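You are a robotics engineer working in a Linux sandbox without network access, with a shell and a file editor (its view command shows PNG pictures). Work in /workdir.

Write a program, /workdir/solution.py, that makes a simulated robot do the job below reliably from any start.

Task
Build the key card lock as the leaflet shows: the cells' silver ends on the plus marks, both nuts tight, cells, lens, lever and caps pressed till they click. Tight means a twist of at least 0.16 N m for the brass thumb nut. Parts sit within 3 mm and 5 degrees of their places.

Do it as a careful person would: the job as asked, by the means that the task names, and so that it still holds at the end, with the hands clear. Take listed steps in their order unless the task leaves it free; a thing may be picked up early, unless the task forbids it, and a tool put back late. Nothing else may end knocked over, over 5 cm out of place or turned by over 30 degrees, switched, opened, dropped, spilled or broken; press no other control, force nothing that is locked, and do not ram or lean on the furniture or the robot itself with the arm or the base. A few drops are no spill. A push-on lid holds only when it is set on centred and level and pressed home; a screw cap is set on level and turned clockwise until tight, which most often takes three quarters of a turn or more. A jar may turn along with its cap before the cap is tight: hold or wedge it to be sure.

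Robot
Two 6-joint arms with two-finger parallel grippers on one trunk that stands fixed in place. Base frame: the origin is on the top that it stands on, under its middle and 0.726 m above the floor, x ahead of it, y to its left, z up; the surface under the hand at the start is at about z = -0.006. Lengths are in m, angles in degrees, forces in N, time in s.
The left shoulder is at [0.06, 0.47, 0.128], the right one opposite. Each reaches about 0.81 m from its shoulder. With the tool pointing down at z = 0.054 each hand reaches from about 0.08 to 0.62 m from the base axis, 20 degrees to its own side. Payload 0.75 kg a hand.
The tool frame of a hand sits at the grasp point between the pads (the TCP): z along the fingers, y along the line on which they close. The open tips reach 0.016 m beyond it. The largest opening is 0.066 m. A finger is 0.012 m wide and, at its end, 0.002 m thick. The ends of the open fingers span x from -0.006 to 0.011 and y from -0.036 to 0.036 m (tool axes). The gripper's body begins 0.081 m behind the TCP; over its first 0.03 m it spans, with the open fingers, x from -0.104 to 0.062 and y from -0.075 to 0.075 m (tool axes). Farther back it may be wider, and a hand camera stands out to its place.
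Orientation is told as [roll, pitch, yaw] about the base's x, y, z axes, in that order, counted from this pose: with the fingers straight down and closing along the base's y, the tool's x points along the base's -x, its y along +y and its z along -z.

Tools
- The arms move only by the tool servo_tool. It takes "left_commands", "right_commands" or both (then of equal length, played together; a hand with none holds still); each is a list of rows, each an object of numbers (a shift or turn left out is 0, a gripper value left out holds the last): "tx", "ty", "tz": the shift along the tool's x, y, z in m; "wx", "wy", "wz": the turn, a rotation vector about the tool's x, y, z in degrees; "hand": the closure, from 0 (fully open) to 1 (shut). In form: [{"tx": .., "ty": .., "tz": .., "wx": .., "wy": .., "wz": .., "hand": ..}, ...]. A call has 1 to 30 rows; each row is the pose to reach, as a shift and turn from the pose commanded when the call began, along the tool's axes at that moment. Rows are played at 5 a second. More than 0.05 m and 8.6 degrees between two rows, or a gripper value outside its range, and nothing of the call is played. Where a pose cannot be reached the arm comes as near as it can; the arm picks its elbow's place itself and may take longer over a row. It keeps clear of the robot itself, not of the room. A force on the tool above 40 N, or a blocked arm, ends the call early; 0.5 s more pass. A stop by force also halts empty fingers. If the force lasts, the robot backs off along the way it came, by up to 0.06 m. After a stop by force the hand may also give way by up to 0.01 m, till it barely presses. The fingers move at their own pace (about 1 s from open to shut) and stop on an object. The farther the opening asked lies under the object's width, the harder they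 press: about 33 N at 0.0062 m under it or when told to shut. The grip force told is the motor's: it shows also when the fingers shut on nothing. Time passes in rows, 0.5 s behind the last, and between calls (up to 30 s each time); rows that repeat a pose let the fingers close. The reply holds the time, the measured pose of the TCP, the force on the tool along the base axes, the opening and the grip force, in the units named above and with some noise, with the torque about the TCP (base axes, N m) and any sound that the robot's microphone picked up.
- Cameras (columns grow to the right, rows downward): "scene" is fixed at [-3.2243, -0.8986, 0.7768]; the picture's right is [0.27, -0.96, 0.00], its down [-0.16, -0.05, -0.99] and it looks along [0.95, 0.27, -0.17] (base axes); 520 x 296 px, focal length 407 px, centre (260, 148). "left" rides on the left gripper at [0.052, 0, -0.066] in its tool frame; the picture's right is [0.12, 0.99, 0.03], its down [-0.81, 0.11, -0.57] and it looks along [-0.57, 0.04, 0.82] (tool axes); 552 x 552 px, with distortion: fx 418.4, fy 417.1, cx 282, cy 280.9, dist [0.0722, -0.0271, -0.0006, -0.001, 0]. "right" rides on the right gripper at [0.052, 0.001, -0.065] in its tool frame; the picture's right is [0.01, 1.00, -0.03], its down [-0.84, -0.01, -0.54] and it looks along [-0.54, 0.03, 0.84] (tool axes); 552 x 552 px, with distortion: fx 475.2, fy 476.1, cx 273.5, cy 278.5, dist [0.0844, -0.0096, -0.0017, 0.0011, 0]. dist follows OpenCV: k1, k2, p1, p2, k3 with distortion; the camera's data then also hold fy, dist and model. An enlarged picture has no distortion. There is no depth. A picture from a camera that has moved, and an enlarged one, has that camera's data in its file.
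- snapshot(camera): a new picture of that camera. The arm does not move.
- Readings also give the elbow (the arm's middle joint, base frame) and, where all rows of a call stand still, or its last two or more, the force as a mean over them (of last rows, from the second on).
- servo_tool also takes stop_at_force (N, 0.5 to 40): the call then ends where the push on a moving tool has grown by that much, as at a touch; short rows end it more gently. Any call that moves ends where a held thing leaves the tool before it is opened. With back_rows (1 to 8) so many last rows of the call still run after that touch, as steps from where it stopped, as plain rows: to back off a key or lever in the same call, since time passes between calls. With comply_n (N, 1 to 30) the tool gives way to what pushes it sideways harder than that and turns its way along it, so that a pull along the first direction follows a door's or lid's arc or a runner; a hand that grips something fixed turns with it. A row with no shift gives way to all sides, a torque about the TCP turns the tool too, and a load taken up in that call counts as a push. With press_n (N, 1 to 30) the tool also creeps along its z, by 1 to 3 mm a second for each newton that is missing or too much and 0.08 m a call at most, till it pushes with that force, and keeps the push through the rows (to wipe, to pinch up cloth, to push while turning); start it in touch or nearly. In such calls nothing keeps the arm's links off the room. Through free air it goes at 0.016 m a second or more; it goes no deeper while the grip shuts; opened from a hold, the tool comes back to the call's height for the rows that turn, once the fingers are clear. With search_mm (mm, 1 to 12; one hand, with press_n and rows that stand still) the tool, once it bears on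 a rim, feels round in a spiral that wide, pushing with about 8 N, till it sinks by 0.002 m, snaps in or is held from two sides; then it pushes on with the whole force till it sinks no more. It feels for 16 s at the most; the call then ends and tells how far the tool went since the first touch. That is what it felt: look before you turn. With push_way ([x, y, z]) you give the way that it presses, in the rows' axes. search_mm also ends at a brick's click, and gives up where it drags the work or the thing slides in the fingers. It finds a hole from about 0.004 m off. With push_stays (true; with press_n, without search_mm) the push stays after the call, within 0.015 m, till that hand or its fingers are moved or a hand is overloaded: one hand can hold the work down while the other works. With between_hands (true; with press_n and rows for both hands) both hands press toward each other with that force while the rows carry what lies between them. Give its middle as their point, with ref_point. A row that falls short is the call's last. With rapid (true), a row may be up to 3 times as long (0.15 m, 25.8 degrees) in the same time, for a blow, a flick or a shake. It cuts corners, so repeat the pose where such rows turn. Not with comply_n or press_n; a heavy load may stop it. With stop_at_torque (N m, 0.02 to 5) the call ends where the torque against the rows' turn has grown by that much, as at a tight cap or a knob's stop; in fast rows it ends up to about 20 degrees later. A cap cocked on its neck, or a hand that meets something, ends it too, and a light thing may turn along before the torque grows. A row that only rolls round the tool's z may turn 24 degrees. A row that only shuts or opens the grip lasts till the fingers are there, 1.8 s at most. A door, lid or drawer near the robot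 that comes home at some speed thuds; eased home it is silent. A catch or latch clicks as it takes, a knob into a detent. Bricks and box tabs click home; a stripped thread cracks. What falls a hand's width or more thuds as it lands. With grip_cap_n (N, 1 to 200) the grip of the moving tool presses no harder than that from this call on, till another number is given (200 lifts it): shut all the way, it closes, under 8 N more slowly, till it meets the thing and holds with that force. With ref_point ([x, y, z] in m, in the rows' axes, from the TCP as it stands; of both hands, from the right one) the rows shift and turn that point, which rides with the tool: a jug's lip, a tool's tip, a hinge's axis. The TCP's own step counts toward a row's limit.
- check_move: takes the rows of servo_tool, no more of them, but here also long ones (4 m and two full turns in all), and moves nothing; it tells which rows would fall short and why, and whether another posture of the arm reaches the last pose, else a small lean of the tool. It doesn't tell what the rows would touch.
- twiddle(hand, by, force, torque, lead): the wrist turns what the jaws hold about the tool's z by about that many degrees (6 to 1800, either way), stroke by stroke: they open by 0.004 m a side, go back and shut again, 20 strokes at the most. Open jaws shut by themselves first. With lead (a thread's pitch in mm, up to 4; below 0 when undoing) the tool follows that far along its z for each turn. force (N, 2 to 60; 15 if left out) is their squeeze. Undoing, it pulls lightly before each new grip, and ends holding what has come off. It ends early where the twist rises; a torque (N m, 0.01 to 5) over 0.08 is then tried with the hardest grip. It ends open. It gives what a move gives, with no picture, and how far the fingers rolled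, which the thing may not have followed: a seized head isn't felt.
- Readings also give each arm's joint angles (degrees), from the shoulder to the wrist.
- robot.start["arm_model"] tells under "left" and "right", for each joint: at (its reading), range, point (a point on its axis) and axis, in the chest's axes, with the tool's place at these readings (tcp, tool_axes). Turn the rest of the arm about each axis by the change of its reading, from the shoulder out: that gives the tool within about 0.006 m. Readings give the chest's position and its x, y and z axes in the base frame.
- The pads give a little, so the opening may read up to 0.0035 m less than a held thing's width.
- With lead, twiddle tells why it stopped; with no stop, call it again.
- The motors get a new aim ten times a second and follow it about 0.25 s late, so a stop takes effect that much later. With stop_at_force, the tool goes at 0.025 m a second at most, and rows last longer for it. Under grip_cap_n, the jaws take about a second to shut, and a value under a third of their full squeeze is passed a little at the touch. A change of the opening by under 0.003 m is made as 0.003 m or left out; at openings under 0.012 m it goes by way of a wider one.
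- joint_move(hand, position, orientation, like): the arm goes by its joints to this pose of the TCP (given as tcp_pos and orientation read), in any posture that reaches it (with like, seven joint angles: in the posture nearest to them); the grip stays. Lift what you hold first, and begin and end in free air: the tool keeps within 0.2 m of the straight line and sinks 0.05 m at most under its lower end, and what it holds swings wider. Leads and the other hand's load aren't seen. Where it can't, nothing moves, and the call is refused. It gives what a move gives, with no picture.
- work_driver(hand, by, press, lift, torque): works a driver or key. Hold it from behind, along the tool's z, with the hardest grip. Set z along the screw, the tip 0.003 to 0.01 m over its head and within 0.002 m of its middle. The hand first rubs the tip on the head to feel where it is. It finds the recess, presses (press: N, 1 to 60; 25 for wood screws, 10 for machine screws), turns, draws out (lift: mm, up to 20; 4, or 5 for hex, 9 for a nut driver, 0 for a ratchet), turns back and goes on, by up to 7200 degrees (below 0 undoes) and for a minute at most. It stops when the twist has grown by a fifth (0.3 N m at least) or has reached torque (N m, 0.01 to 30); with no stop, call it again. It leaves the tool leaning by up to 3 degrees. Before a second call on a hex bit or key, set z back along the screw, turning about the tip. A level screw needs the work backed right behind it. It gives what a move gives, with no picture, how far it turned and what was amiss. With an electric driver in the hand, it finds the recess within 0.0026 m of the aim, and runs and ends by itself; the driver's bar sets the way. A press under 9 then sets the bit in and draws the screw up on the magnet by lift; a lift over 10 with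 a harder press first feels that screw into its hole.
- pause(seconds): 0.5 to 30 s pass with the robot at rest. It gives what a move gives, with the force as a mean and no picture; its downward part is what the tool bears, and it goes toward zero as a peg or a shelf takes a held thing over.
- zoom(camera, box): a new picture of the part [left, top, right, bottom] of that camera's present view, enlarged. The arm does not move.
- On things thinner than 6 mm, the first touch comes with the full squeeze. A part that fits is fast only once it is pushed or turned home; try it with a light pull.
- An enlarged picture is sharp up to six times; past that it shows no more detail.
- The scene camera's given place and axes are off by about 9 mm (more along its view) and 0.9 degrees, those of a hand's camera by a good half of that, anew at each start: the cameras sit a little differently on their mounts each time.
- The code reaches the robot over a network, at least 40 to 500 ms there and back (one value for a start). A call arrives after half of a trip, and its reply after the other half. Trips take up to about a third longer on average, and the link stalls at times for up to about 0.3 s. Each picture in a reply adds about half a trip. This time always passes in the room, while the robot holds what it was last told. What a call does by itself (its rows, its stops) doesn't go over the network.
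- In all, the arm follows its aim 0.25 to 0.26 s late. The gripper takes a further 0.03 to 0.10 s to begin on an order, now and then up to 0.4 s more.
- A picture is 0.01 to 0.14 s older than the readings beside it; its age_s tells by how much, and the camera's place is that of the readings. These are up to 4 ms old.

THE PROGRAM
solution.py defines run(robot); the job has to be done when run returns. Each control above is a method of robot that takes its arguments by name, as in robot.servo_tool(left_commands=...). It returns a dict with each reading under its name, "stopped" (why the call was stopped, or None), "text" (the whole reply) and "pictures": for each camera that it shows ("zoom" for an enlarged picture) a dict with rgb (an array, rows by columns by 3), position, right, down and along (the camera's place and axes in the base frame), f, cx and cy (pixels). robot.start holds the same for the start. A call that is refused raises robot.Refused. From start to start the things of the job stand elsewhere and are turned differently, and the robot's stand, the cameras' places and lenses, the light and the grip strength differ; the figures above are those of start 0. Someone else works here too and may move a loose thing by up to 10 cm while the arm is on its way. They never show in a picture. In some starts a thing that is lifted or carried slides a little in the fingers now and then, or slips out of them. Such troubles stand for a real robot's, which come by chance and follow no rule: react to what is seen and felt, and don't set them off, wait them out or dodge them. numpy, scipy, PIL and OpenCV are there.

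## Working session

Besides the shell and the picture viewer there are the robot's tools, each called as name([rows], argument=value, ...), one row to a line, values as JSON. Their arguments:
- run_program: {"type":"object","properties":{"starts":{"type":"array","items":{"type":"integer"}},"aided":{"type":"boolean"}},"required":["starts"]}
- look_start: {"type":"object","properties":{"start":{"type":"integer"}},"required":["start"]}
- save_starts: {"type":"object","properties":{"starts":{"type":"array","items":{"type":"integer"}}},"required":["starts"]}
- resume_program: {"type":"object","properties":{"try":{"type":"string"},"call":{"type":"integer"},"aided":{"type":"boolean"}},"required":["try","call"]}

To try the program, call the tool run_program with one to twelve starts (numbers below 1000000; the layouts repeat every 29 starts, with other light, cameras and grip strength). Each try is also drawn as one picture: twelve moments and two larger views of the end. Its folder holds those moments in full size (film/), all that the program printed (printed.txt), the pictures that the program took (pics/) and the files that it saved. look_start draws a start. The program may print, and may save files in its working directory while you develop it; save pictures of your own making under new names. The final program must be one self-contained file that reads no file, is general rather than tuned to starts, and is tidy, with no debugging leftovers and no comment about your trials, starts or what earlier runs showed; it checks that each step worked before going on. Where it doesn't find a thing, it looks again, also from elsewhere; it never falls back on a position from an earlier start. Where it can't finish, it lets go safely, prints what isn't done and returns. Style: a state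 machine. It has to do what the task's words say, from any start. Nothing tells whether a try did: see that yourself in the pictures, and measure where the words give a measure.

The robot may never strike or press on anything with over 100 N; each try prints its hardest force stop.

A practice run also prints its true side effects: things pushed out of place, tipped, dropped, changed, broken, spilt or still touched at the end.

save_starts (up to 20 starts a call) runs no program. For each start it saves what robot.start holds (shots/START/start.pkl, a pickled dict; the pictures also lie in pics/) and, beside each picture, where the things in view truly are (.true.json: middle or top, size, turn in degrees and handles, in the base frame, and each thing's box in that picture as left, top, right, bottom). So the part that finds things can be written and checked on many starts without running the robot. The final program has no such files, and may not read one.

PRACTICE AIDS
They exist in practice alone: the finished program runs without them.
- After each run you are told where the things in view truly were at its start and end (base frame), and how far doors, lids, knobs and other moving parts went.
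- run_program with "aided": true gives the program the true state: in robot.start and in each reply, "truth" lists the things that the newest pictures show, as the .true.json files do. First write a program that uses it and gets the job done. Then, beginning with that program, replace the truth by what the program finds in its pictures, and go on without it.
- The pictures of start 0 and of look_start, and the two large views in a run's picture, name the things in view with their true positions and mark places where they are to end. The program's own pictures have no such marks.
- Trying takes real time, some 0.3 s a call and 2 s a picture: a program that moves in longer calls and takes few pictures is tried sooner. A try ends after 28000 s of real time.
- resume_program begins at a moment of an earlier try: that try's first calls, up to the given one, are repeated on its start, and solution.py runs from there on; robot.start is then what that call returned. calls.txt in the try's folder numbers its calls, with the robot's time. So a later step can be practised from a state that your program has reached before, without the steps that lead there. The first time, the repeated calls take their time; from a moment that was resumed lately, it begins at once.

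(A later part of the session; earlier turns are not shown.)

```bash
cd /workdir; cat src/50_arm.py
```

```text
# ---------------------------------------------------------------- arms

DOWN = np.diag([-1.0, 1.0, -1.0])
UPPER_ARM, FOREARM, HAND = np.array([59.55, 0.0, 300.0]), 300.0, 199.74
FLANGE = np.array([[0.0, 0.0, 1.0], [0.0, 1.0, 0.0], [-1.0, 0.0, 0.0]])
JOINT_RANGE = np.array([[-172, -100, 6, -170, 8, -171], [172, 68, 174, 170, 123, 171]]) * DEG
WIDEST = 66.0
TIP, PAD = np.array([3.5, 0.0, 14.5]), np.array([2.5, 0.0, 10.0])
COMPLIANCE = np.array([0.42, 0.17, 0.2, 0.75, 0.4, 2.0]) * DEG
SHOULDER = np.eye(6)[1]
KEEP_OUT = Shape().tube(109, -15, 82, edges="")
SHORTFALLS = ("out of reach", "robot's body")


class Setback(Exception):
    """A step went otherwise than planned."""


def finger_shape(gap):
    """The outlines of both fingers in the tool's frame."""
    s = Shape()
    for k in (-1, 1):
        y = k * gap / 2
        s.line((-0.5, y, 14.45), (8.3, y, 14.45)).line((-1.85, y + 0.1 * k, 13.45), (-15.8, y + 3.95 * k, -27.55))
        s.line((9.5, y, 13.45), (14.4, y + 15.5 * k, -15.55))
    return s


def finger_hull(gap, side):
    """The corners of one finger in the tool's frame."""
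    corners = np.array([(-1.5, 0, 14.5), (9.4, 0, 14.5), (-22, 5.5, -46), (13, 5.5, -46), (19.5, 33, -46), (-22, 33, -46)])
    return (corners + (0, gap / 2, 0)) * (1, side, 1)


@functools.cache
def hand_balls(gap):
    """Balls (x, y, z, radius) in the tool's frame that fill the fingers, the gripper and its cameras."""
    balls = []
    for h in (0, 2.5, 5, 8, 12, 16, 21, 27, 34, 42, 52, 64, 78):
        for x in np.linspace(-1.5 - 0.4 * h, 9.4 + 0.2 * h, 4):
            for y in np.linspace(0, min(1.5 + 0.45 * h, 24), 2 + (h > 20)) + gap / 2:
                balls += [(x, side * y, 14.5 - h, 0.07 * h) for side in (-1, 1)]
    balls += [(x, y, -97, 21) for x in (-12, 12) for y in range(-64, 65, 16)]
    balls += [(52, 0, -70, 13), (48, 0, -95, 20), (-65, 0, -140, 24)]
    balls += [(x, y, -130, 27) for x in (-90, -108) for y in (-10, 10)]
    return np.array(balls + [(0, 0, z, 45) for z in (-135, -170, -205)])


def as_balls(points, radius=0.0):
    return np.c_[points, np.broadcast_to(radius, len(points))]


def closure(gap):
    return float(np.clip(1 - gap / WIDEST, 0, 1))


def tool_pose(point, yaw, pitch=0.0, roll=0.0):
    return pose(rot(Z * yaw) @ rot(Y * pitch) @ rot(X * roll) @ DOWN, point)


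class Arm:
    """One arm: its kinematics, what it was found to be off by, and motion against its joints' friction."""

    def __init__(self, robot, name):
        self.robot, self.name = robot, name
        self.side = 1 if name == "left" else -1
        start = robot.start
        self.shoulder = 1e3 * np.add(start["arm_model"][name]["point"][1], (0, 0, start["chest position"][2]))
        self.errors = np.zeros(17)
        self.given_mount = np.eye(4)
        self.take(start)
        self.aim = self.before = self.q
        self.sounds = ""
        self.shunned = []
        self.other = None
        picture = start["pictures"][name]
        axes = Rotation.from_matrix(np.transpose([picture[k] for k in ("right", "down", "along")])).as_matrix()
        self.given_mount = inv(self.tool) @ pose(axes, 1e3 * np.array(picture["position"]))

    # Kinematics.

    def chain(self, q):
        """The tool's pose and the joints' axes and places, by the arm's drawing."""
        R, point, axes, points = np.eye(3), self.shoulder, [], []
        links = ((Z, 0 * X), (Y, UPPER_ARM), (Y, FOREARM * X), (X, 0 * X), (Y, 0 * X), (X, HAND * X))
        for angle, (axis, link) in zip(q - (0, 0, np.pi / 2, 0, 0, 0), links):
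            axes.append(R @ axis)
            points.append(point)
            R = R @ rot(axis * angle)
            point = point + R @ link
        return pose(R @ FLANGE, point), np.array(axes), np.array(points)

    def solve(self, T):
        """The joint angles for a pose by the arm's drawing, or None beyond its reach."""
        wrist = T[:3, 3] - HAND * T[:3, 2] - self.shoulder
        far, upper = norm(wrist), norm(UPPER_ARM)
        if not 60 < far < upper + FOREARM:
            return None
        crank = np.arctan2(UPPER_ARM[0], UPPER_ARM[2])
        q0 = np.arctan2(wrist[1], wrist[0])
        q1 = (np.arctan2(norm(wrist[:2]), wrist[2]) - crank
              - np.arccos((upper ** 2 + far ** 2 - FOREARM ** 2) / (2 * upper * far)))
        q2 = np.pi + crank - np.arccos((upper ** 2 + FOREARM ** 2 - far ** 2) / (2 * upper * FOREARM))
        M = (rot(Z * q0) @ rot(Y * (q1 + q2 - np.pi / 2))).T @ T[:3, :3] @ FLANGE.T
        return np.array([q0, q1, q2, np.arctan2(M[1, 0], -M[2, 0]), np.arccos(np.clip(M[0, 0], -1, 1)),
                         np.arctan2(M[0, 1], M[0, 2])])

    def loads(self, q):
        """The torque of the arm's weight on each joint, in N m."""
        T, axes, points = self.chain(q)
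        masses = ((2, 0.8, 0.3 * points[1] + 0.7 * points[2]), (3, 0.7, (points[2] + points[3]) / 2),
                  (6, 0.9, points[3] + T[:3, :3] @ (-10, 0, 90)))
        torque = np.zeros(6)
        for joints, mass, centre in masses:
            lever = (centre - points)[:joints]
            torque[:joints] += 9.81e-3 * mass * (lever[:, 0] * axes[:joints, 1] - lever[:, 1] * axes[:joints, 0])
        return torque

    def deflection(self, q):
        """What the true joint angles exceed their readings by."""
        return DEG * (self.errors[:6] + np.r_[0, 0, 0, self.errors[15:], 0] * self.loads(q))

    def true_pose(self, q):
        return shift(*self.errors[12:15]) @ self.chain(q + self.deflection(q))[0]

    def joints_for(self, T):
        """The readings at which the tool truly has this pose, or None where it cannot."""
        q = self.solve(shift(*-self.errors[12:15]) @ T)
        if q is None:
            return None
        q = q - self.deflection(q - DEG * self.errors[:6])
        return q if np.all((JOINT_RANGE[0] < q) & (q < JOINT_RANGE[1])) else None

    @property
    def mount(self):
        return self.given_mount @ step(self.errors[6:12] * spread(1, 1, 1, 1))

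    @property
    def tool(self):
        return self.true_pose(self.q)

    @property
    def camera(self):
        return self.tool @ self.mount

    def gaze(self, point, distance, yaw, pitch=0.0, roll=0.0):
        """The tool's pose from which the camera has the point in its picture, just clear of the fingers."""
        T = tool_pose(point, yaw, pitch, roll)
        return T @ shift(*-apply(self.mount, (0, -0.12 * distance, distance)))

    def backed(self, tool, height):
        """The tool's pose on its way down to a grip. A rolled tool comes in along its fingers at the last,
        a leaning one keeps the grip in view, and close to the arm's foot it comes from outside."""
        sideways = tool[:3, 1] * tool[2, 1] * min(height, 18)
        sideways += tool[:3, 2] * (1, 1, 0) * max(height - 22, 0) * (abs(tool[2, 0]) > 0.55)
        out = (tool[:3, 3] - self.shoulder) * (1, 1, 0)
        return shift(*height * Z - sideways + unit(out) * np.clip(160 - norm(out), 0, max(height - 30, 0))) @ tool

    def balls(self, q, gap):
        """Balls that fill the hand and the forearm at these readings."""
        T, _, points = self.chain(q + DEG * self.errors[:6])
        hand = hand_balls(round(gap))
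        return np.r_[np.c_[apply(T, hand[:, :3]), hand[:, 3]], as_balls(np.linspace(points[2], points[3], 7), 40)]

    def upper_arm(self, q):
        elbow = self.chain(q)[2][2]
        return as_balls(np.linspace(self.shoulder - 0.1 * (elbow - self.shoulder), elbow, 12), np.linspace(62, 45, 12))

    def own_room(self, q, balls):
        """How far the hand among these balls keeps from where the robot does not let it go: its foot and upper arm."""
        hand, upper = balls[:-7], self.upper_arm(q)
        return min((KEEP_OUT.distance(hand[:, :3] - self.shoulder * (1, 1, 0)) - hand[:, 3]).min(),
                   (norm(hand[-30:, None, :3] - upper[:, :3], axis=2) - hand[-30:, 3:] - upper[:, 3]).min() + 20)

    def sees_past(self, T, point):
        """Whether the camera, at this pose of the tool, sees past the upper arm to the point."""
        balls, line = self.upper_arm(self.solve(T)), np.linspace((T @ self.mount)[:3, 3], point, 15)
        return bool(np.all(norm(line[:, None] - balls[:, :3], axis=2) > balls[:, 3] + 15))

    def levers(self, q, point):
        """How each joint shifts and turns a point of the tool."""
        T, axes, points = self.chain(q + DEG * self.errors[:6])
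        return np.c_[np.cross(axes, apply(T, point) - points), axes]

    def bearing(self, point):
        return np.arctan2(point[1] - self.shoulder[1], point[0] - self.shoulder[0])

    # Readings and commands.

    def take(self, reply):
        """Notes a reply's readings; the joint angles and the tool's pose are blended, as each is rounded."""
        self.reply = reply
        self.gap = 1e3 * reply[f"{self.name}_finger_gap"]
        self.squeeze = reply[f"{self.name}_gripper_force"]
        self.force = np.array(reply[f"{self.name}_ft_force"])
        q = np.delete(reply[f"{self.name}_joint angles"], 2) * DEG * (-self.side, 1, 1, -self.side, 1, -self.side)
        T, axes, points = self.chain(q)
        R = Rotation.from_euler("xyz", reply[f"{self.name}_orientation"], degrees=True).as_matrix() @ DOWN
        J = np.c_[np.cross(axes, T[:3, 3] - points) / 0.2, axes / (0.05 * DEG)].T
        miss = np.r_[(1e3 * np.array(reply[f"{self.name}_tcp_pos"]) - T[:3, 3]) / 0.2,
                     rotvec(R @ T[:3, :3].T) / (0.05 * DEG)]
        self.q = q + np.linalg.solve(J.T @ J + np.eye(6) / (0.04 * DEG) ** 2, J.T @ miss)
        return reply

    def settle(self, reply, aim, expected=None):
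        """Notes the outcome of a motion, and tells whether the expected stop ended it."""
        self.before = self.q
        self.take(reply)
        self.sounds += str(reply.get("heard", ""))
        stop = reply["stopped"] or next((words for words in SHORTFALLS if words in reply["text"]), None)
        self.aim = self.q if stop else aim
        if stop and not (expected and expected in stop):
            self.shunned += [aim] * ("left the tool" not in stop)
            raise Setback(f"the {self.name} arm stopped: {stop}")
        return bool(stop)

    def play(self, aims, gap=None):
        """Sends the motors through these joint angles, five a second."""
        path, last = [], self.aim
        for aim in aims:
            move = twist_of(inv(self.chain(last)[0]) @ self.chain(aim)[0])
            path += list(np.linspace(last, aim, 2 + int(max(norm(move[:3]) / 42, norm(move[3:]) / (7.5 * DEG))))[1:])
            last = aim
        for start in range(0, len(path), 30):
            back, rows = inv(self.chain(self.aim)[0]), []
            for aim in path[start:start + 30]:
                move = twist_of(back @ self.chain(aim)[0]) / spread(1e3, 1e3, 1, 1)
                rows.append(dict(zip(("tx", "ty", "tz", "wx", "wy", "wz"), move.tolist())))
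                if gap is not None:
                    rows[-1]["hand"] = closure(gap)
            self.settle(self.robot.servo_tool(**{f"{self.name}_commands": rows}), aim)

    def fingers(self, gap):
        self.play([self.aim] * 3, gap)

    def roll(self, angle, pace=23.9, torque=None):
        """Turns the last joint alone to this angle, by pace degrees a row; tells whether the torque stopped it."""
        by = (angle - self.aim[5]) / DEG
        rows = [{"wz": part} for part in np.linspace(0, by, 2 + int(abs(by) / pace))[1:].tolist()]
        stop = {"stop_at_torque": torque} if torque else {}
        reply = self.robot.servo_tool(**{f"{self.name}_commands": rows}, **stop)
        return self.settle(reply, np.r_[self.aim[:5], angle], "torque")

    def lag(self, q, way):
        """What the readings exceed the aim by, once the joints have moved in these directions (-1 to 1)."""
        load = self.loads(q)
        sag = np.array([0, 0.17, 0.1, 0.34, 0.46, 0]) * load + 0.11 * SHOULDER
        friction = np.array([0.14, 0.64 + 0.07 * abs(load[1]), 0.46, 0.1, 0.27, 0.2])
        return DEG * (sag - np.clip(way, -1, 1) * friction)

    # Motions.

    def swing(self, q):
        """Goes by the joints to these readings, which also makes the motors' aim known."""
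        aim = q - self.lag(q, (q - self.q) / (0.2 * DEG))
        T = self.chain(aim)[0]
        like = np.insert(aim / DEG * (-self.side, 1, 1, -self.side, 1, -self.side), 2, 0)
        angles = Rotation.from_matrix(T[:3, :3] @ DOWN).as_euler("xyz", degrees=True)
        try:
            reply = self.robot.joint_move(hand=self.name, position=(T[:3, 3] / 1e3).tolist(),
                                          orientation=angles.tolist(), like=like.tolist())
        except self.robot.Refused:
            self.shunned.append(q)
            raise
        self.settle(reply, aim)
        self.confirm(16)

    def ease(self, stops):
        """Goes gently through these readings."""
        path = [self.q]
        for q in stops:
            a, rows = path[-1], int(np.abs((q - path[-1]) / DEG / (3.5, 2, 3.5, 5, 5, 7)).max()) + 3
            speed = np.minimum(np.minimum(np.arange(rows) + 1, rows - np.arange(rows)), 3)
            path += list(a + np.outer(np.cumsum(speed) / speed.sum(), q - a))
        self.follow(path)
        self.confirm(16)

    def confirm(self, tolerance):
        """Makes sure that nothing but friction keeps the tool from its aim."""
        q = np.clip(self.q, *(self.aim + self.lag(self.q, way) for way in (1, -1)))
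        note("   off", norm((self.true_pose(q) - self.tool)[:3, 3]), norm(self.force))
        if norm((self.true_pose(q) - self.tool)[:3, 3]) > tolerance:
            self.shunned.append(q)
            raise Setback(f"something is in the {self.name} arm's way")

    def reach(self, T):
        q = self.joints_for(T)
        if q is None:
            raise Setback(f"a pose is beyond the {self.name} arm's reach")
        return q

    def glide(self, *poses, pace=12.0):
        """Moves the tool along straight lines through the poses, by about pace mm a row."""
        path, last = [self.q], self.tool
        for T in poses:
            move = twist_of(inv(last) @ T)
            count = 2 + int(max(norm(move[:3]), 150 * norm(move[3:])) / pace)
            path += [self.reach(last @ step(move * np.sin(a) ** 2)) for a in np.linspace(0, np.pi / 2, count + 1)[1:]]
            last = T
        self.follow(path)

    def follow(self, path):
        """Goes through these readings, a row for each, aiming off for sag and friction."""
        ways = [(path[min(k + 1, len(path) - 1)] - path[max(k - 3, 0)]) / (0.2 * DEG) for k in range(1, len(path))]
        self.play([q - self.lag(q, way) for q, way in zip(path[1:], ways)])

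    def rise(self, height):
        """Lifts the tool straight up, as far as the arm reaches."""
        for part in (1, 0.75, 0.5, 0.25):
            T = shift(z=part * height) @ self.tool
            q = self.joints_for(T)
            if q is not None and q[2] > 17 * DEG:
                return self.glide(T)

    def landing(self, point, height):
        """The readings at which a point of the tool gets to this height by the shoulder alone."""
        q = self.q
        for _ in range(2):
            q = q + SHOULDER * (height - apply(self.true_pose(q), point)[2]) / self.levers(q, point)[1, 2]
        return q

    def trim(self, T, point, tolerance=0.35, yaw_tolerance=0.5 * DEG, tries=5):
        """Sets the wrist so that the shoulder alone will bring a point of the tool to where it is at the pose T.

        The joints stick, so each one that is off is shaken into place with a fading swing."""
        goal, bias = apply(T, point), np.zeros(6)
        for _ in range(tries):
            q = self.landing(point, goal[2])
            there = self.true_pose(q)
            miss = np.r_[(goal - apply(there, point))[:2], rotvec(T @ inv(there))[2]]
            change = np.r_[0, 0, 0, np.linalg.solve(self.levers(q, point)[3:, [0, 1, 5]].T, miss)]
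            off = np.abs(change) > np.r_[np.full(5, tolerance / HAND), yaw_tolerance]
            note("   trim", miss / (1, 1, DEG))
            if not off.any():
                return
            q = self.q + change * off
            aim = q - self.lag(q, 0) + bias * off
            self.play([aim + off * k * DEG for k in (1.1, -0.9, 0.7, -0.55, 0.4, -0.2, 0)])
            bias += 0.5 * off * (q - self.q)

    def land(self, point, height, force=0.0):
        """Lowers a point of the tool by the shoulder alone, while friction keeps the other joints in place."""
        q = self.landing(point, height)
        aim = q - self.lag(q, 1) - COMPLIANCE * self.levers(q, point)[:, 2] * force / 1e3
        self.play(np.linspace(self.aim, np.where(SHOULDER, aim, self.aim), 5)[1:])

    def approach(self, T, point, exactly):
        """Brings a point of the tool down to where it is at the pose T."""
        goal = apply(T, point)
        self.glide(shift(z=0.5) @ T, pace=5)
        self.confirm(8)
        miss = apply(self.tool, point) - goal
        note("  glided", miss)
        if norm(miss[:2]) > (0.7 if exactly else 2.0):
            self.trim(shift(z=miss[2]) @ T, point, 0.5 if exactly else 1.0, 2 * DEG, 3)
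        if apply(self.tool, point)[2] > goal[2] + 2:
            self.land(point, goal[2] + 0.5)
        note("  landed", apply(self.tool, point) - goal)

    def bear(self, T, point, force, shake=()):
        """Goes to the pose T and pushes straight down at a point of the tool, then shakes the joints by these angles."""
        q = self.reach(T)
        torque = -self.levers(q, point)[:, 2] * force / 1e3
        aim = q + COMPLIANCE * torque - self.lag(q, (q - self.q) / (0.3 * DEG) + torque)
        self.play([*np.linspace(self.aim, aim, 4)[1:], *(aim + angles for angles in shake), aim])

    def relax(self):
        self.play(np.linspace(self.aim, self.q - self.lag(self.q, -0.4 * SHOULDER), 4)[1:])

    # The camera.

    def look(self):
        """A new picture, with the fingers and arms masked and the camera's true pose attached."""
        view = View(self.robot.snapshot(camera=self.name)["pictures"][self.name])
        view.q, view.gap = self.q, self.gap
        other = self.other
        view.limbs = np.r_[self.upper_arm(self.q), other.upper_arm(other.q), other.balls(other.q, other.gap)]
        self.register(view)
        return view

    def register(self, view, margin=5):
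        view.camera = self.true_pose(view.q) @ self.mount
        view.blocked[:] = 0
        view._responses.clear()
        for side in (-1, 1):
            hull = finger_hull(view.gap, side)
            points = apply(inv(self.mount), np.linspace(hull[[0, 1, 1, 0]], hull[2:], 8).reshape(-1, 3))
            outline = cv2.convexHull(np.clip(view.project(points), -5e3, 5e3).astype(np.int32))
            cv2.fillConvexPoly(view.blocked, outline, 1)
            cv2.polylines(view.blocked, [outline], True, 1, 2 * margin)
        for centre, radius in zip(apply(inv(view.camera), view.limbs[:, :3]), view.limbs[:, 3] + 3):
            if centre[2] > max(radius, 0.82 * norm(centre[:2])):
                cv2.circle(view.blocked, view.project(centre).astype(int).tolist(),
                           int(radius * view.focal[0] / centre[2]), 1, -1)
```

```bash
cd /workdir; cat src/55_kit.py src/65_scene.py
```

```text
# ---------------------------------------------------------------- parts and seats

ALL_ROUND, ACROSS_Y, ACROSS_X = range(0, 360, 15), (0, 180), (90, 270)
LEANS = (0, 10, -10, 20, -20, 30, -30)
STEEP, FROM_BELOW = (40, -40, 50, -50), (70, -70, 90, -90, 110, -110, 130, -130, 140, -140, 160, -160, 180)


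@dataclass(eq=False)
class Grip:
    """The tool's pose in a part's frame, the width it holds, how awkward it is, whether it serves at a seat,
    and how the part is tipped when it is stood on its foot with this grip."""
    T: np.ndarray
    width: float
    cost: float
    fits: bool
    tipped: np.ndarray = None


@dataclass(eq=False)
class Kind:
    """A kind of part. Its colour is given against the table's, and it looks the same when turned by the period.
    The odd grips serve when it has tumbled."""
    name: str
    shape: Shape
    colour: tuple
    clarity: float
    grips: list
    period: float = TURN
    rests: tuple = (np.eye(4),)
    axis: tuple = (0, 0, 1)
    patch: np.ndarray = None
    scattered: bool = True
    odd_grips: list = field(default_factory=list)
    reversible: bool = False

    def yaws(self, pitch):
        """Turns about the vertical that make a difference."""
        return np.arange(0, self.period or TURN * (self.axis[2] == 0) or pitch, pitch)

    def likenesses(self):
        """The turns that leave the part as it is."""
        return [turn(np.multiply(self.axis, a)) for a in np.arange(0, TURN - 1e-6, self.period or 15 * DEG)]

    def lying(self, angle):
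        """How it rests when it is tipped over by this angle."""
        T = turn(Y * angle) @ shift(z=-self.shape.middle[2])
        return shift(z=-apply(T, self.shape.points)[:, 2].min()) @ T

    def nearest(self, T, other):
        """The likeness of the pose T that is turned most like the other pose."""
        angle = rotvec(inv(T) @ other) @ self.axis
        return T @ turn(np.multiply(self.axis, angle - wrap(angle, self.period) if self.period else angle))


@dataclass(eq=False)
class Seat:
    """Where a part belongs in the lock, how far above that it first meets the seat, and what holds it there."""
    kind: Kind
    T: np.ndarray
    depth: float
    host: "Seat" = None
    fastening: str = ""
    found: np.ndarray = None
    fastened: bool = False
    done: bool = False


def squeezed(held, grip):
    """A part's pose in the tool's frame, once the shutting fingers have pushed it to their middle."""
    x, y, z = apply(held @ grip.T, PAD)
    return shift(y=-y) @ held


def make_kit(k):
    """The kinds of part of a kit that is k times the nominal size."""

    def grips(centre, width, yaws, leans=LEANS, rolls=(0,), cost=0.0, fits=True):
        return [Grip(tool_pose(k * np.array(centre), yaw * DEG, lean * DEG, roll * DEG)
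                     @ shift(*-PAD - 1.73 * abs(np.sin(2 * lean * DEG)) * Z), k * width, cost, fits)
                for lean in leans for yaw in yaws for roll in rolls]

    def odd(high, low, width, yaws=(0,), from_below=None):
        return (grips(high * Z, width, yaws, STEEP, fits=False)
                + grips(low * Z, width, from_below or yaws, FROM_BELOW, fits=False))

    def cap(name, radius, bore, height, colour, clarity):
        return Kind(name, cap_shape(radius, bore, height), colour, clarity, grips(7 * Z, 2 * radius, [0]), 0,
                    patch=k * (height * Z + 6.5 * np.array([X, Y, 0 * X, -X, -Y])), odd_grips=odd(7.5, 4.5, 2 * radius))

    def ring(name, radius, bore, height, colour, clarity):
        return Kind(name, ring_shape(radius, bore, height), colour, clarity, grips(7 * Z, 2 * radius, [0]), 0,
                    odd_grips=odd(7.5, 4.5, 2 * radius), reversible=True)

    def righting(way, yaw, height, lift):
        """A grip on the lying lever's hub, with one finger beside the bar."""
        T = tool_pose(k * height * Z, (90 - way * 65) * DEG, 60 * DEG) @ turn(Z * yaw) @ shift(*-PAD)
        return Grip(T, k * 27.8, 0, False, shift(z=lift) @ turn(-Y * way * 17 * DEG, -13.5 * way * k * X))

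    bar = (0, -28, 25.4)
    on_side = [shift(z=13.9 * k) @ turn(X * 2.1 * DEG) @ turn(Y * way * np.pi / 2) @ shift(z=-18 * k) for way in (-1, 1)]
    kinds = [
        Kind("cell", cell_shape(), (0.73, -0.51, -0.23), 0.52,
             grips(0 * Z, 13.9, ACROSS_Y) + grips(0 * Z, 50.3, ACROSS_X, [0], cost=8)
             + [grip for x in (-14, 14) for grip in grips(x * X, 13.9, ACROSS_Y, (0, 25, -25), cost=5, fits=False)],
             0, (shift(z=6.95 * k),), (1, 0, 0), k * np.linspace(-21 * X, -13 * X, 5),
             odd_grips=grips(0 * Z, 13.9, ACROSS_Y, STEEP, fits=False)),
        Kind("hub", hub_shape(), (0.38, -0.71, -0.28), 0.68, grips(13 * Z, 24.8, ALL_ROUND),
             odd_grips=odd(13, 9, 24.8, ALL_ROUND, [yaw for yaw in ALL_ROUND if abs(wrap(yaw, 180)) < 50])),
        Kind("motor", motor_shape(), (0.16, -0.13, 0.4), 0.6,
             grips((0, -9, 13), 19.7, ACROSS_X) + grips((0, -1, 12), 39.7, ACROSS_Y, cost=4),
             odd_grips=odd(11, 9, 41, ACROSS_Y) + grips((0, -9, 11), 19.7, ACROSS_X, STEEP, fits=False)),
        Kind("board", board_shape(), (-0.46, -0.55, -0.57), 0.65, grips(9.5 * Z, 20, ALL_ROUND),
             odd_grips=odd(5, 2, 44, ACROSS_Y)),
        ring("spring ring", 19.9, 12.85, 10.9, (-0.16, 0.32, -0.3), 0.7),
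        ring("coil", 15.9, 10.35, 10.5, (0.69, -0.44, -0.58), 0.72),
        Kind("key cylinder", Shape().tube(8.5, 0.5, 22.7).rect(-0.8, 0.8, -4.2, 4.2, 23), (0.31, -0.65, -0.23), 0.65,
             grips(16 * Z, 17, range(0, 180, 15)), np.pi, odd_grips=odd(14, 10, 17, range(0, 180, 15))),
        Kind("holder", Shape().tube(22, 0, 22), (0.36, -0.39, -0.17), 0.7, [], 0),
        Kind("spindle", spindle_shape(), (0.16, -0.12, 0.0), 0.6, grips(42 * Z, 8, [0]), np.pi / 2, (),
             scattered=False, odd_grips=grips(40 * Z, 8, [0], STEEP) + odd(27, 27, 8), reversible=True),
        Kind("cover", cover_shape(), (0.35, -0.55, -0.15), 0.65, grips(17 * Z, 60, ACROSS_Y), scattered=False),
        Kind("nut", nut_shape(), (0.4, -0.73, -0.22), 0.73, grips(8 * Z, 23.8, [0]), 0, odd_grips=odd(9.5, 7, 23.8)),
        Kind("lever", lever_shape(), (0.3, -0.5, -0.1), 0.6,
             grips(22 * Z, 27.8, (258, 270, 282)) + grips(22 * Z, 27.8, (78, 90, 102), cost=4)
             + grips(bar, 20, ACROSS_X, fits=False) + grips(bar, 12.8, ACROSS_X, LEANS, (90, -90), fits=False)
             + [righting(way, *how) for way in (-1, 1) for how in ((0, 5.2, 0.5), (np.pi, 3.8, 3.5))],
             rests=(np.eye(4), *on_side)),
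        cap("keyhole cap", 12, 9, 12, (0.16, -0.11, 0.09), 0.56),
        cap("lens", 21, 16, 13, (0.18, -0.12, -1.2), 0.65),
        cap("lever cap", 14, 11.1, 12, (0.47, -0.24, -0.56), 0.66),
    ]
    for kind in kinds:
        kind.shape = kind.shape.scaled(k)
    return {kind.name: kind for kind in kinds}


def make_seats(kit, k, bay_turns):
    """The seats in the leaflet's order."""

    def seat(name, x, z, depth, host=None, fastening="", y=0.0, yaw=0.0):
        return Seat(kit[name], pose(rot(Z * yaw), k * np.array([x, y, z])), k * depth, host, fastening)

    hub, board, cover = seat("hub", HUB_X, 0, 5.9), seat("board", BOARD_X, 3.7, 5.5), seat("cover", 0, -3, 32)
    spindle = seat("spindle", HUB_X, 2, 16, hub)
    lever = seat("lever", HUB_X, 26.5, 29.5, spindle, "click")
    return [*(seat("cell", x, 9.3, 9, None, "click", y, yaw) for (x, y), yaw in zip(BAYS, bay_turns)),
            hub, seat("motor", MOTOR_X, 0, 6), board,
            seat("spring ring", HUB_X, 5.9, 12, hub), seat("coil", BOARD_X, 5.3, 13.4, board),
            seat("key cylinder", KEY_X, 0, 7.8), spindle, cover,
            seat("nut", -STUD_X, 26.5, 12, None, "thread"), seat("nut", STUD_X, 26.5, 12, None, "thread"),
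            lever, seat("keyhole cap", KEY_X, 26.5, 5, cover, "click"), seat("lens", BOARD_X, 26.5, 5, cover, "click"),
            seat("lever cap", HUB_X, 60.5, 5, lever, "click")]


# ---------------------------------------------------------------- the scene

GLARE = np.array([0.15, -0.1])
PLAUSIBLE = 0.42


@dataclass(eq=False)
class Thing:
    """Something loose, with a merit and a pose for each kind that it may be. Perched, it may lie anyhow."""
    T: np.ndarray
    kind: Kind = None
    guesses: dict = field(default_factory=dict)
    examined: bool = False
    perched: bool = False

    @property
    def place(self):
        return self.T[:3, 3]

    @property
    def grips(self):
        return self.kind.grips + self.kind.odd_grips * self.perched

    @property
    def score(self):
        return self.guesses[self.kind][0]

    @property
    def sure(self):
        others = [score for kind, (score, _) in self.guesses.items() if kind is not self.kind]
        return self.score > max(others, default=0.46) + 0.14

    @property
    def weight(self):
        return (self.score - 0.35) * np.sqrt(len(self.kind.shape.points))

    def displaces(self, other, eye):
        """Whether the other thing lies inside this one, or is doubtful and hidden behind it."""
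        back, shape = inv(self.T), self.kind.shape
        core = apply(back @ other.T, other.kind.shape.core)
        return (norm(self.place - other.place) < 9 or (shape.distance(core) < 0).mean() > 0.12
                or not other.sure and shape.hides(core, apply(back, eye), 3).mean() > 0.5)


class Scene:
    """What is known of the table and of everything on it."""

    def __init__(self, lock, scale, bay_turns):
        self.lock, self.scale = lock, scale
        self.table = lock[2, 3] + TABLE_Z * scale
        self.body = lock_shape(bay_turns).scaled(scale)
        self.kit = make_kit(scale)
        self.seats = make_seats(self.kit, scale, bay_turns)
        self.fixtures = [(stand_shape(), np.eye(4)), (walls_shape(), lock)]
        self.cartons, self.things = [], []

    def assembly(self, without=None):
        """The lock and the parts in it, as (shape, pose) pairs."""
        return [(self.body, self.lock)] + [(seat.kind.shape, self.lock @ seat.found)
                                           for seat in self.seats if seat.found is not None and seat is not without]

    def built(self, without=None):
        """The same as one shape in the lock's frame."""
        whole = Shape()
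        for shape, T in self.assembly(without):
            whole.join(shape, inv(self.lock) @ T)
        return whole

    def solids(self, without=None):
        loose = [(thing.kind.shape, thing.T) for thing in self.things if thing is not without]
        return self.fixtures + self.cartons + self.assembly() + loose

    def near(self, points, reach, without=None):
        """The solids that may lie within reach of the points, each with the points in its frame and a mask of them."""
        for shape, T in self.solids(without):
            local, (low, high) = apply(inv(T), points), shape.bounds
            close = np.maximum(low - local, local - high).max(1) < reach
            if close.any():
                yield shape, T, local, close

    def clearance(self, balls, without=None, enough=40.0):
        """How far the balls keep from everything but the table."""
        least = enough
        for shape, _, local, close in self.near(balls[:, :3], balls[:, 3] + enough, without):
            least = min(least, (shape.distance(local[close]) - balls[close, 3]).min())
        return least

    def room(self, points, reach, without=None):
        """How far each point is from the nearest solid, up to the reach."""
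        room = np.full(len(points), float(reach))
        for shape, _, local, close in self.near(points, reach, without):
            room[close] = np.minimum(room[close], shape.distance(local[close]))
        return room

    def inland(self, points):
        """How far within the table's edges the points are."""
        local = apply(inv(self.lock), points)[..., :2]
        return np.minimum(local - TABLE_EDGES[0], TABLE_EDGES[1] - local).min(-1)

    def screens(self, view, point, reach, without=None):
        """The solids that may hide something within reach of the point."""
        return [found[:2] for found in self.near(np.linspace(point, view.camera[:3, 3], 20), reach, without)]

    # Recognising things.

    def off_colour(self, view, kind, T):
        """A penalty for a colour that neither is the kind's nor comes from glare on it."""
        a = np.linspace(0, TURN, 60)
        around = T[:3, 3] + np.c_[np.cos(a), np.sin(a), 0 * a] * np.tile([35, 50, 70], 20)[:, None]
        table = view.colours(around[view.sees(around)])
        if len(table) < 4:
            return 0.3
        blue = table[:, 1] - table[:, 0]
        own = view.colours(apply(T, kind.shape.core if kind.patch is None else kind.patch))
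        colour = np.median(own, 0) - np.median(table[blue >= np.median(blue)], 0)
        hue, seen = kind.colour[:2] - GLARE, colour[:2] - GLARE
        strength = np.clip(seen @ hue / (hue @ hue + 1e-6), 0.45, 1.25)
        brighter = colour[2] - kind.colour[2]
        blemish = 0 if kind.patch is None else own[2, 2] - own[:, 2].mean()
        misses = (norm(seen - strength * hue) / (0.06 + 0.08 * norm(hue)), brighter / (0.5 if brighter > 0 else 0.3),
                  blemish / 0.12)
        return min(0.02 * norm(misses) ** 2, 0.35)

    def reversed(self, view, T):
        """Whether a cell at this pose has its silver end where the orange one should be."""
        orange = self.kit["cell"].patch
        ends = [np.median(view.colours(apply(T, end)), 0) for end in (orange, -orange)]
        return (ends[0] - ends[1]) @ (1, -1, 0) < 0

    def merit(self, view, kind, score, T, screens):
        """How likely it is that a part is there, from its edges' score, its colour and how much of it is in sight."""
        in_sight = view.sees(apply(T, kind.shape.core), screens).mean()
        return 0.3 + (score + 0.35 - kind.clarity - self.off_colour(view, kind, T)) * in_sight ** 2

    def judge(self, view, point, kinds):
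        """The merit and pose of each kind, as it would lie over this point of the table."""
        screens, sigma, guesses = self.screens(view, point, 25), spread(5, 1.5, 0.5, 10), {}
        for kind in kinds:
            yaws = kind.yaws((8 if kind.name == "lever" else 15) * DEG)
            poses = [pose(rot(Z * yaw), (*point[:2], self.table)) @ rest for yaw in yaws for rest in kind.rests]
            reach = (10 + kind.shape.bounds[1][:2].max()) * view.focal[0] / norm(point - view.camera[:3, 3])
            found = view.find(kind.shape, poses, reach, sigma, keep=min(6, 2 * len(poses)))
            if found[0][0] < kind.clarity - 0.4:
                continue
            _, T = max(((self.merit(view, kind, score, T, screens), T) for score, T in found), key=first)
            turns = [turn(Z * yaw, T[:3, 3]) @ T for yaw in (yaws if len(kind.rests) == 1 else [0])]
            starts = [T] + sorted(turns[1:], key=lambda T: view.agreement(kind.shape, T))[-2:]
            tried = [view.track(kind.shape, T, level(T), sigma, screens) for T in starts]
            guesses[kind] = max(((self.merit(view, kind, score, T, screens), T) for score, T in tried), key=first)
        return {kind: guess for kind, guess in guesses.items() if guess[0] > PLAUSIBLE}

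    def spots(self, view):
        """Places on the table where the picture has edges of all directions that nothing known accounts for."""
        cell = 6
        pixels = np.dstack(np.meshgrid(*(np.arange(cell // 2, size, cell) for size in (view.width, view.height))))
        rays, eye = view.rays(pixels) @ view.camera[:3, :3].T, view.camera[:3, 3]
        points = eye + rays * (self.table + 6 - eye[2]) / np.minimum(rays[..., 2:], -0.05)
        free = (self.inland(points) > 0) & (norm(points - eye, axis=-1) < min(520, 2.1 * (eye[2] - self.table)))
        free[free] = view.sees(points[free] - 5 * Z, self.solids(), grow=5)
        blur = 8 * view.focal[0] / (eye[2] - self.table) / cell
        corner = view.corners(free, blur)
        peak = (corner == cv2.dilate(corner, np.ones((int(3 * blur) | 1,) * 2))) & (corner > 0.03) & free
        return points[peak][np.argsort(-corner[peak])][:14]

    def wanted(self):
        """The kinds of the things that should lie on the table, each as often as it is there."""
        return [seat.kind for seat in self.seats if seat.found is None] + [self.kit["holder"]]

    def scan(self, view, focus=None):
        """Brings the loose things up to date with a picture; the thing in focus is judged afresh."""
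        kinds = [kind for kind in dict.fromkeys(self.wanted()) if kind.scattered]
        for thing in list(self.things):
            if thing.kind.scattered and not thing.perched and thing in self.things:
                self.revisit(view, thing, kinds, thing is focus)
        for point in self.spots(view):
            if view.sees(point[None], self.solids(), grow=6)[0] and (guesses := self.judge(view, point, kinds)):
                self.add(view, Thing(shift(*point), None, guesses))
        self.name_things()
        self.find_spindle(view)

    def revisit(self, view, thing, kinds, afresh):
        """Judges a thing again if it is doubtful, and forgets it if it is gone."""
        if not afresh:
            shape, screens = thing.kind.shape, self.screens(view, thing.place, 40, thing)
            if (norm(thing.place - view.camera[:3, 3]) > 480 or not view.sees(apply(thing.T, shape.corners)).all()
                    or view.sees(apply(thing.T, shape.core), screens).mean() < 0.95):
                return
            score, _ = view.track(shape, thing.T, level(thing.T), spread(3, 1, 0.5, 5), screens, 8)
            afresh = score < thing.kind.clarity - 0.3
            if thing.sure and not afresh:
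                return
        self.things.remove(thing)
        guesses = self.judge(view, self.anchor(thing), kinds)
        if afresh or max(map(first, guesses.values()), default=0) > thing.score:
            thing.guesses = guesses
        if thing.guesses:
            self.add(view, thing)

    @staticmethod
    def anchor(thing):
        return apply(thing.T, 18 * Z * (thing.kind.name == "lever"))

    def add(self, view, thing):
        """Notes a thing, unless a likelier one takes up its room."""
        thing.kind = max(thing.guesses, key=lambda kind: thing.guesses[kind][0])
        thing.T = thing.guesses[thing.kind][1]
        rivals = [other for other in self.things if other.kind.scattered and thing.displaces(other, view.camera[:3, 3])]
        if all(thing.weight > other.weight for other in rivals):
            self.things = [other for other in self.things if other not in rivals] + [thing]

    def name_things(self):
        """Shares the wanted kinds out among the things, so that they fit best."""
        wanted = self.wanted()
        gain = np.array([[thing.guesses[kind][0] - PLAUSIBLE if kind in thing.guesses else 0 for kind in wanted]
                         for thing in self.things]).reshape(-1, len(wanted))
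        for row, column in zip(*linear_sum_assignment(gain, maximize=True)):
            if gain[row, column] > 0:
                thing = self.things[row]
                thing.kind, thing.T = wanted[column], thing.guesses[wanted[column]][1]

    def named(self, name):
        return sorted((thing for thing in self.things if thing.kind.name == name), key=lambda thing: -thing.score)

    def expect(self, kind, T, perched=False):
        self.things.append(Thing(T, kind, {kind: (0.7, T)}, True, perched))

    def put(self, kind, score, T):
        """Notes where the only thing of its kind is."""
        thing = next(iter(self.named(kind.name)), None)
        if thing is None:
            self.things.append(thing := Thing(T, kind))
        thing.T, thing.guesses = T, {kind: (score, T)}

    def find_spindle(self, view):
        """Looks for the spindle in its holder; once it is known to be there, only from close by."""
        kind, holders = self.kit["spindle"], self.named("holder")
        if kind.scattered or kind not in self.wanted():
            return
        self.things = [thing for thing in self.things if thing.kind is not kind or thing.perched
                       or any(norm(holder.place - thing.place) < 12 for holder in holders)]
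        for holder in holders:
            T, known = shift(*holder.place + 4 * self.scale * Z), self.named("spindle")
            far = norm(holder.place - view.camera[:3, 3])
            if view.sees(apply(T, kind.shape.corners)).all() and (
                    not known or far < 250 and norm(holder.place - known[0].place) < 12):
                screens, sigma = [(holder.kind.shape, holder.T)], spread(0.7, 1, 1.5, 10)
                tried = [view.track(kind.shape, T @ turn(Z * a * DEG), T, sigma, screens) for a in range(0, 90, 15)]
                score, T = max(tried, key=first)
                if score > 0.35:
                    self.put(kind, score + 0.1, T)

    def find_cover(self, views, near, reach):
        """Looks for the cover within reach pixels of a pose, lying either way round."""
        kind, screens, found = self.kit["cover"], self.assembly()[:1], []
        poses = [pose(rot(Z * (yaw_of(near) + a * DEG)), (*near[:2, 3], self.table)) for a in range(-39, 40, 3)]
        for view in views:
            for _, rough in view.find(kind.shape, poses, reach, spread(20, 2, 0.5, 5), cell=8, keep=5):
                for T in (rough, rough @ turn(Z * np.pi)):
                    score, T = view.track(kind.shape, T, T, spread(3, 1, 0.4, 2), screens)
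                    found.append((self.merit(view, kind, score, T, screens), T))
        score, T = max(found, key=first)
        note("cover", np.array(sorted(map(first, found))))
        if score > PLAUSIBLE:
            self.put(kind, score, T)

    def find_leaflet(self, views):
        """Notes the leaflet, which stands behind the lock, at the size and pose that the views agree on best."""
        poses = [self.lock @ pose(rot(Z * a * DEG), (0, 225, TABLE_Z * self.scale + 2)) for a in range(-27, 28, 3)]
        points, found = apply(poses[9], leaflet_shape().points), []
        views = sorted(views, key=lambda view: -view.sees(points).sum())[:6]
        for view in views[:3]:
            rough = [view.find(leaflet_shape().scaled(size), poses, 130, spread(30, 3, 1, 5), cell=8, keep=2)[0]
                     for size in (0.98, 1.03, 1.08)]
            T = max(rough, key=first)[1]
            T = pose(rot(Z * yaw_of(T)), (*T[:2, 3], poses[0][2, 3]))
            for size in np.arange(0.94, 1.13, 0.015):
                shape = leaflet_shape().scaled(size)
                _, fitted = view.find(shape, [T], 24, spread(15, 0.5, 0.3, 3), keep=1)[0]
                found.append((np.mean([other.agreement(shape, fitted) for other in views[:4]]), shape, fitted))
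        note("leaflet", max(found, key=first)[0], max(found, key=first)[2][:3, 3])
        self.fixtures[2:] = [max(found, key=first)[1:]]

    def find_cartons(self, views):
        """Boxes round the wide places that look brown, in all views, both on the table and at a carton's height."""
        cell, top = 4, self.table + 58
        x, y = np.arange(-680, 680, cell), np.arange(-100, 460, cell)
        mask = np.ones((len(y), len(x)), np.uint8)
        for z in (self.table + 4, top):
            points = apply(self.lock, np.stack(np.meshgrid(x, y, [z - self.lock[2, 3]]), -1).reshape(-1, 3))
            seen, brown = np.zeros((2, len(points)))
            for view in views:
                shown = view.sees(points, self.fixtures)
                red, blue, bright = view.colours(points[shown]).T
                seen[shown] += 1
                brown[shown] += red - blue > (np.where(bright > 5.2, 0.2, 0.38) if z == top else 0.03)
            mask &= (brown > (0.7 if z == top else 0.55) * seen - (z < top) * 0.1).reshape(mask.shape)
        mask = cv2.morphologyEx(mask, cv2.MORPH_CLOSE, np.ones((3, 3))) & (self.inland(points) > -8).reshape(mask.shape)
        mask = cv2.morphologyEx(mask, cv2.MORPH_OPEN, cv2.getStructuringElement(cv2.MORPH_ELLIPSE, (19, 19)))
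        self.cartons = []
        for outline in cv2.findContours(mask, cv2.RETR_EXTERNAL, cv2.CHAIN_APPROX_SIMPLE)[0]:
            (u, v), sides, angle = cv2.minAreaRect(outline)
            a, b = np.array(sides) * cell / 2 + 2
            T = pose(rot(Z * angle * DEG), (x[0] + cell * u, y[0] + cell * v, top - self.lock[2, 3]))
            self.cartons.append((Shape().box(-a, a, -b, b, -58, 8), self.lock @ T))
```

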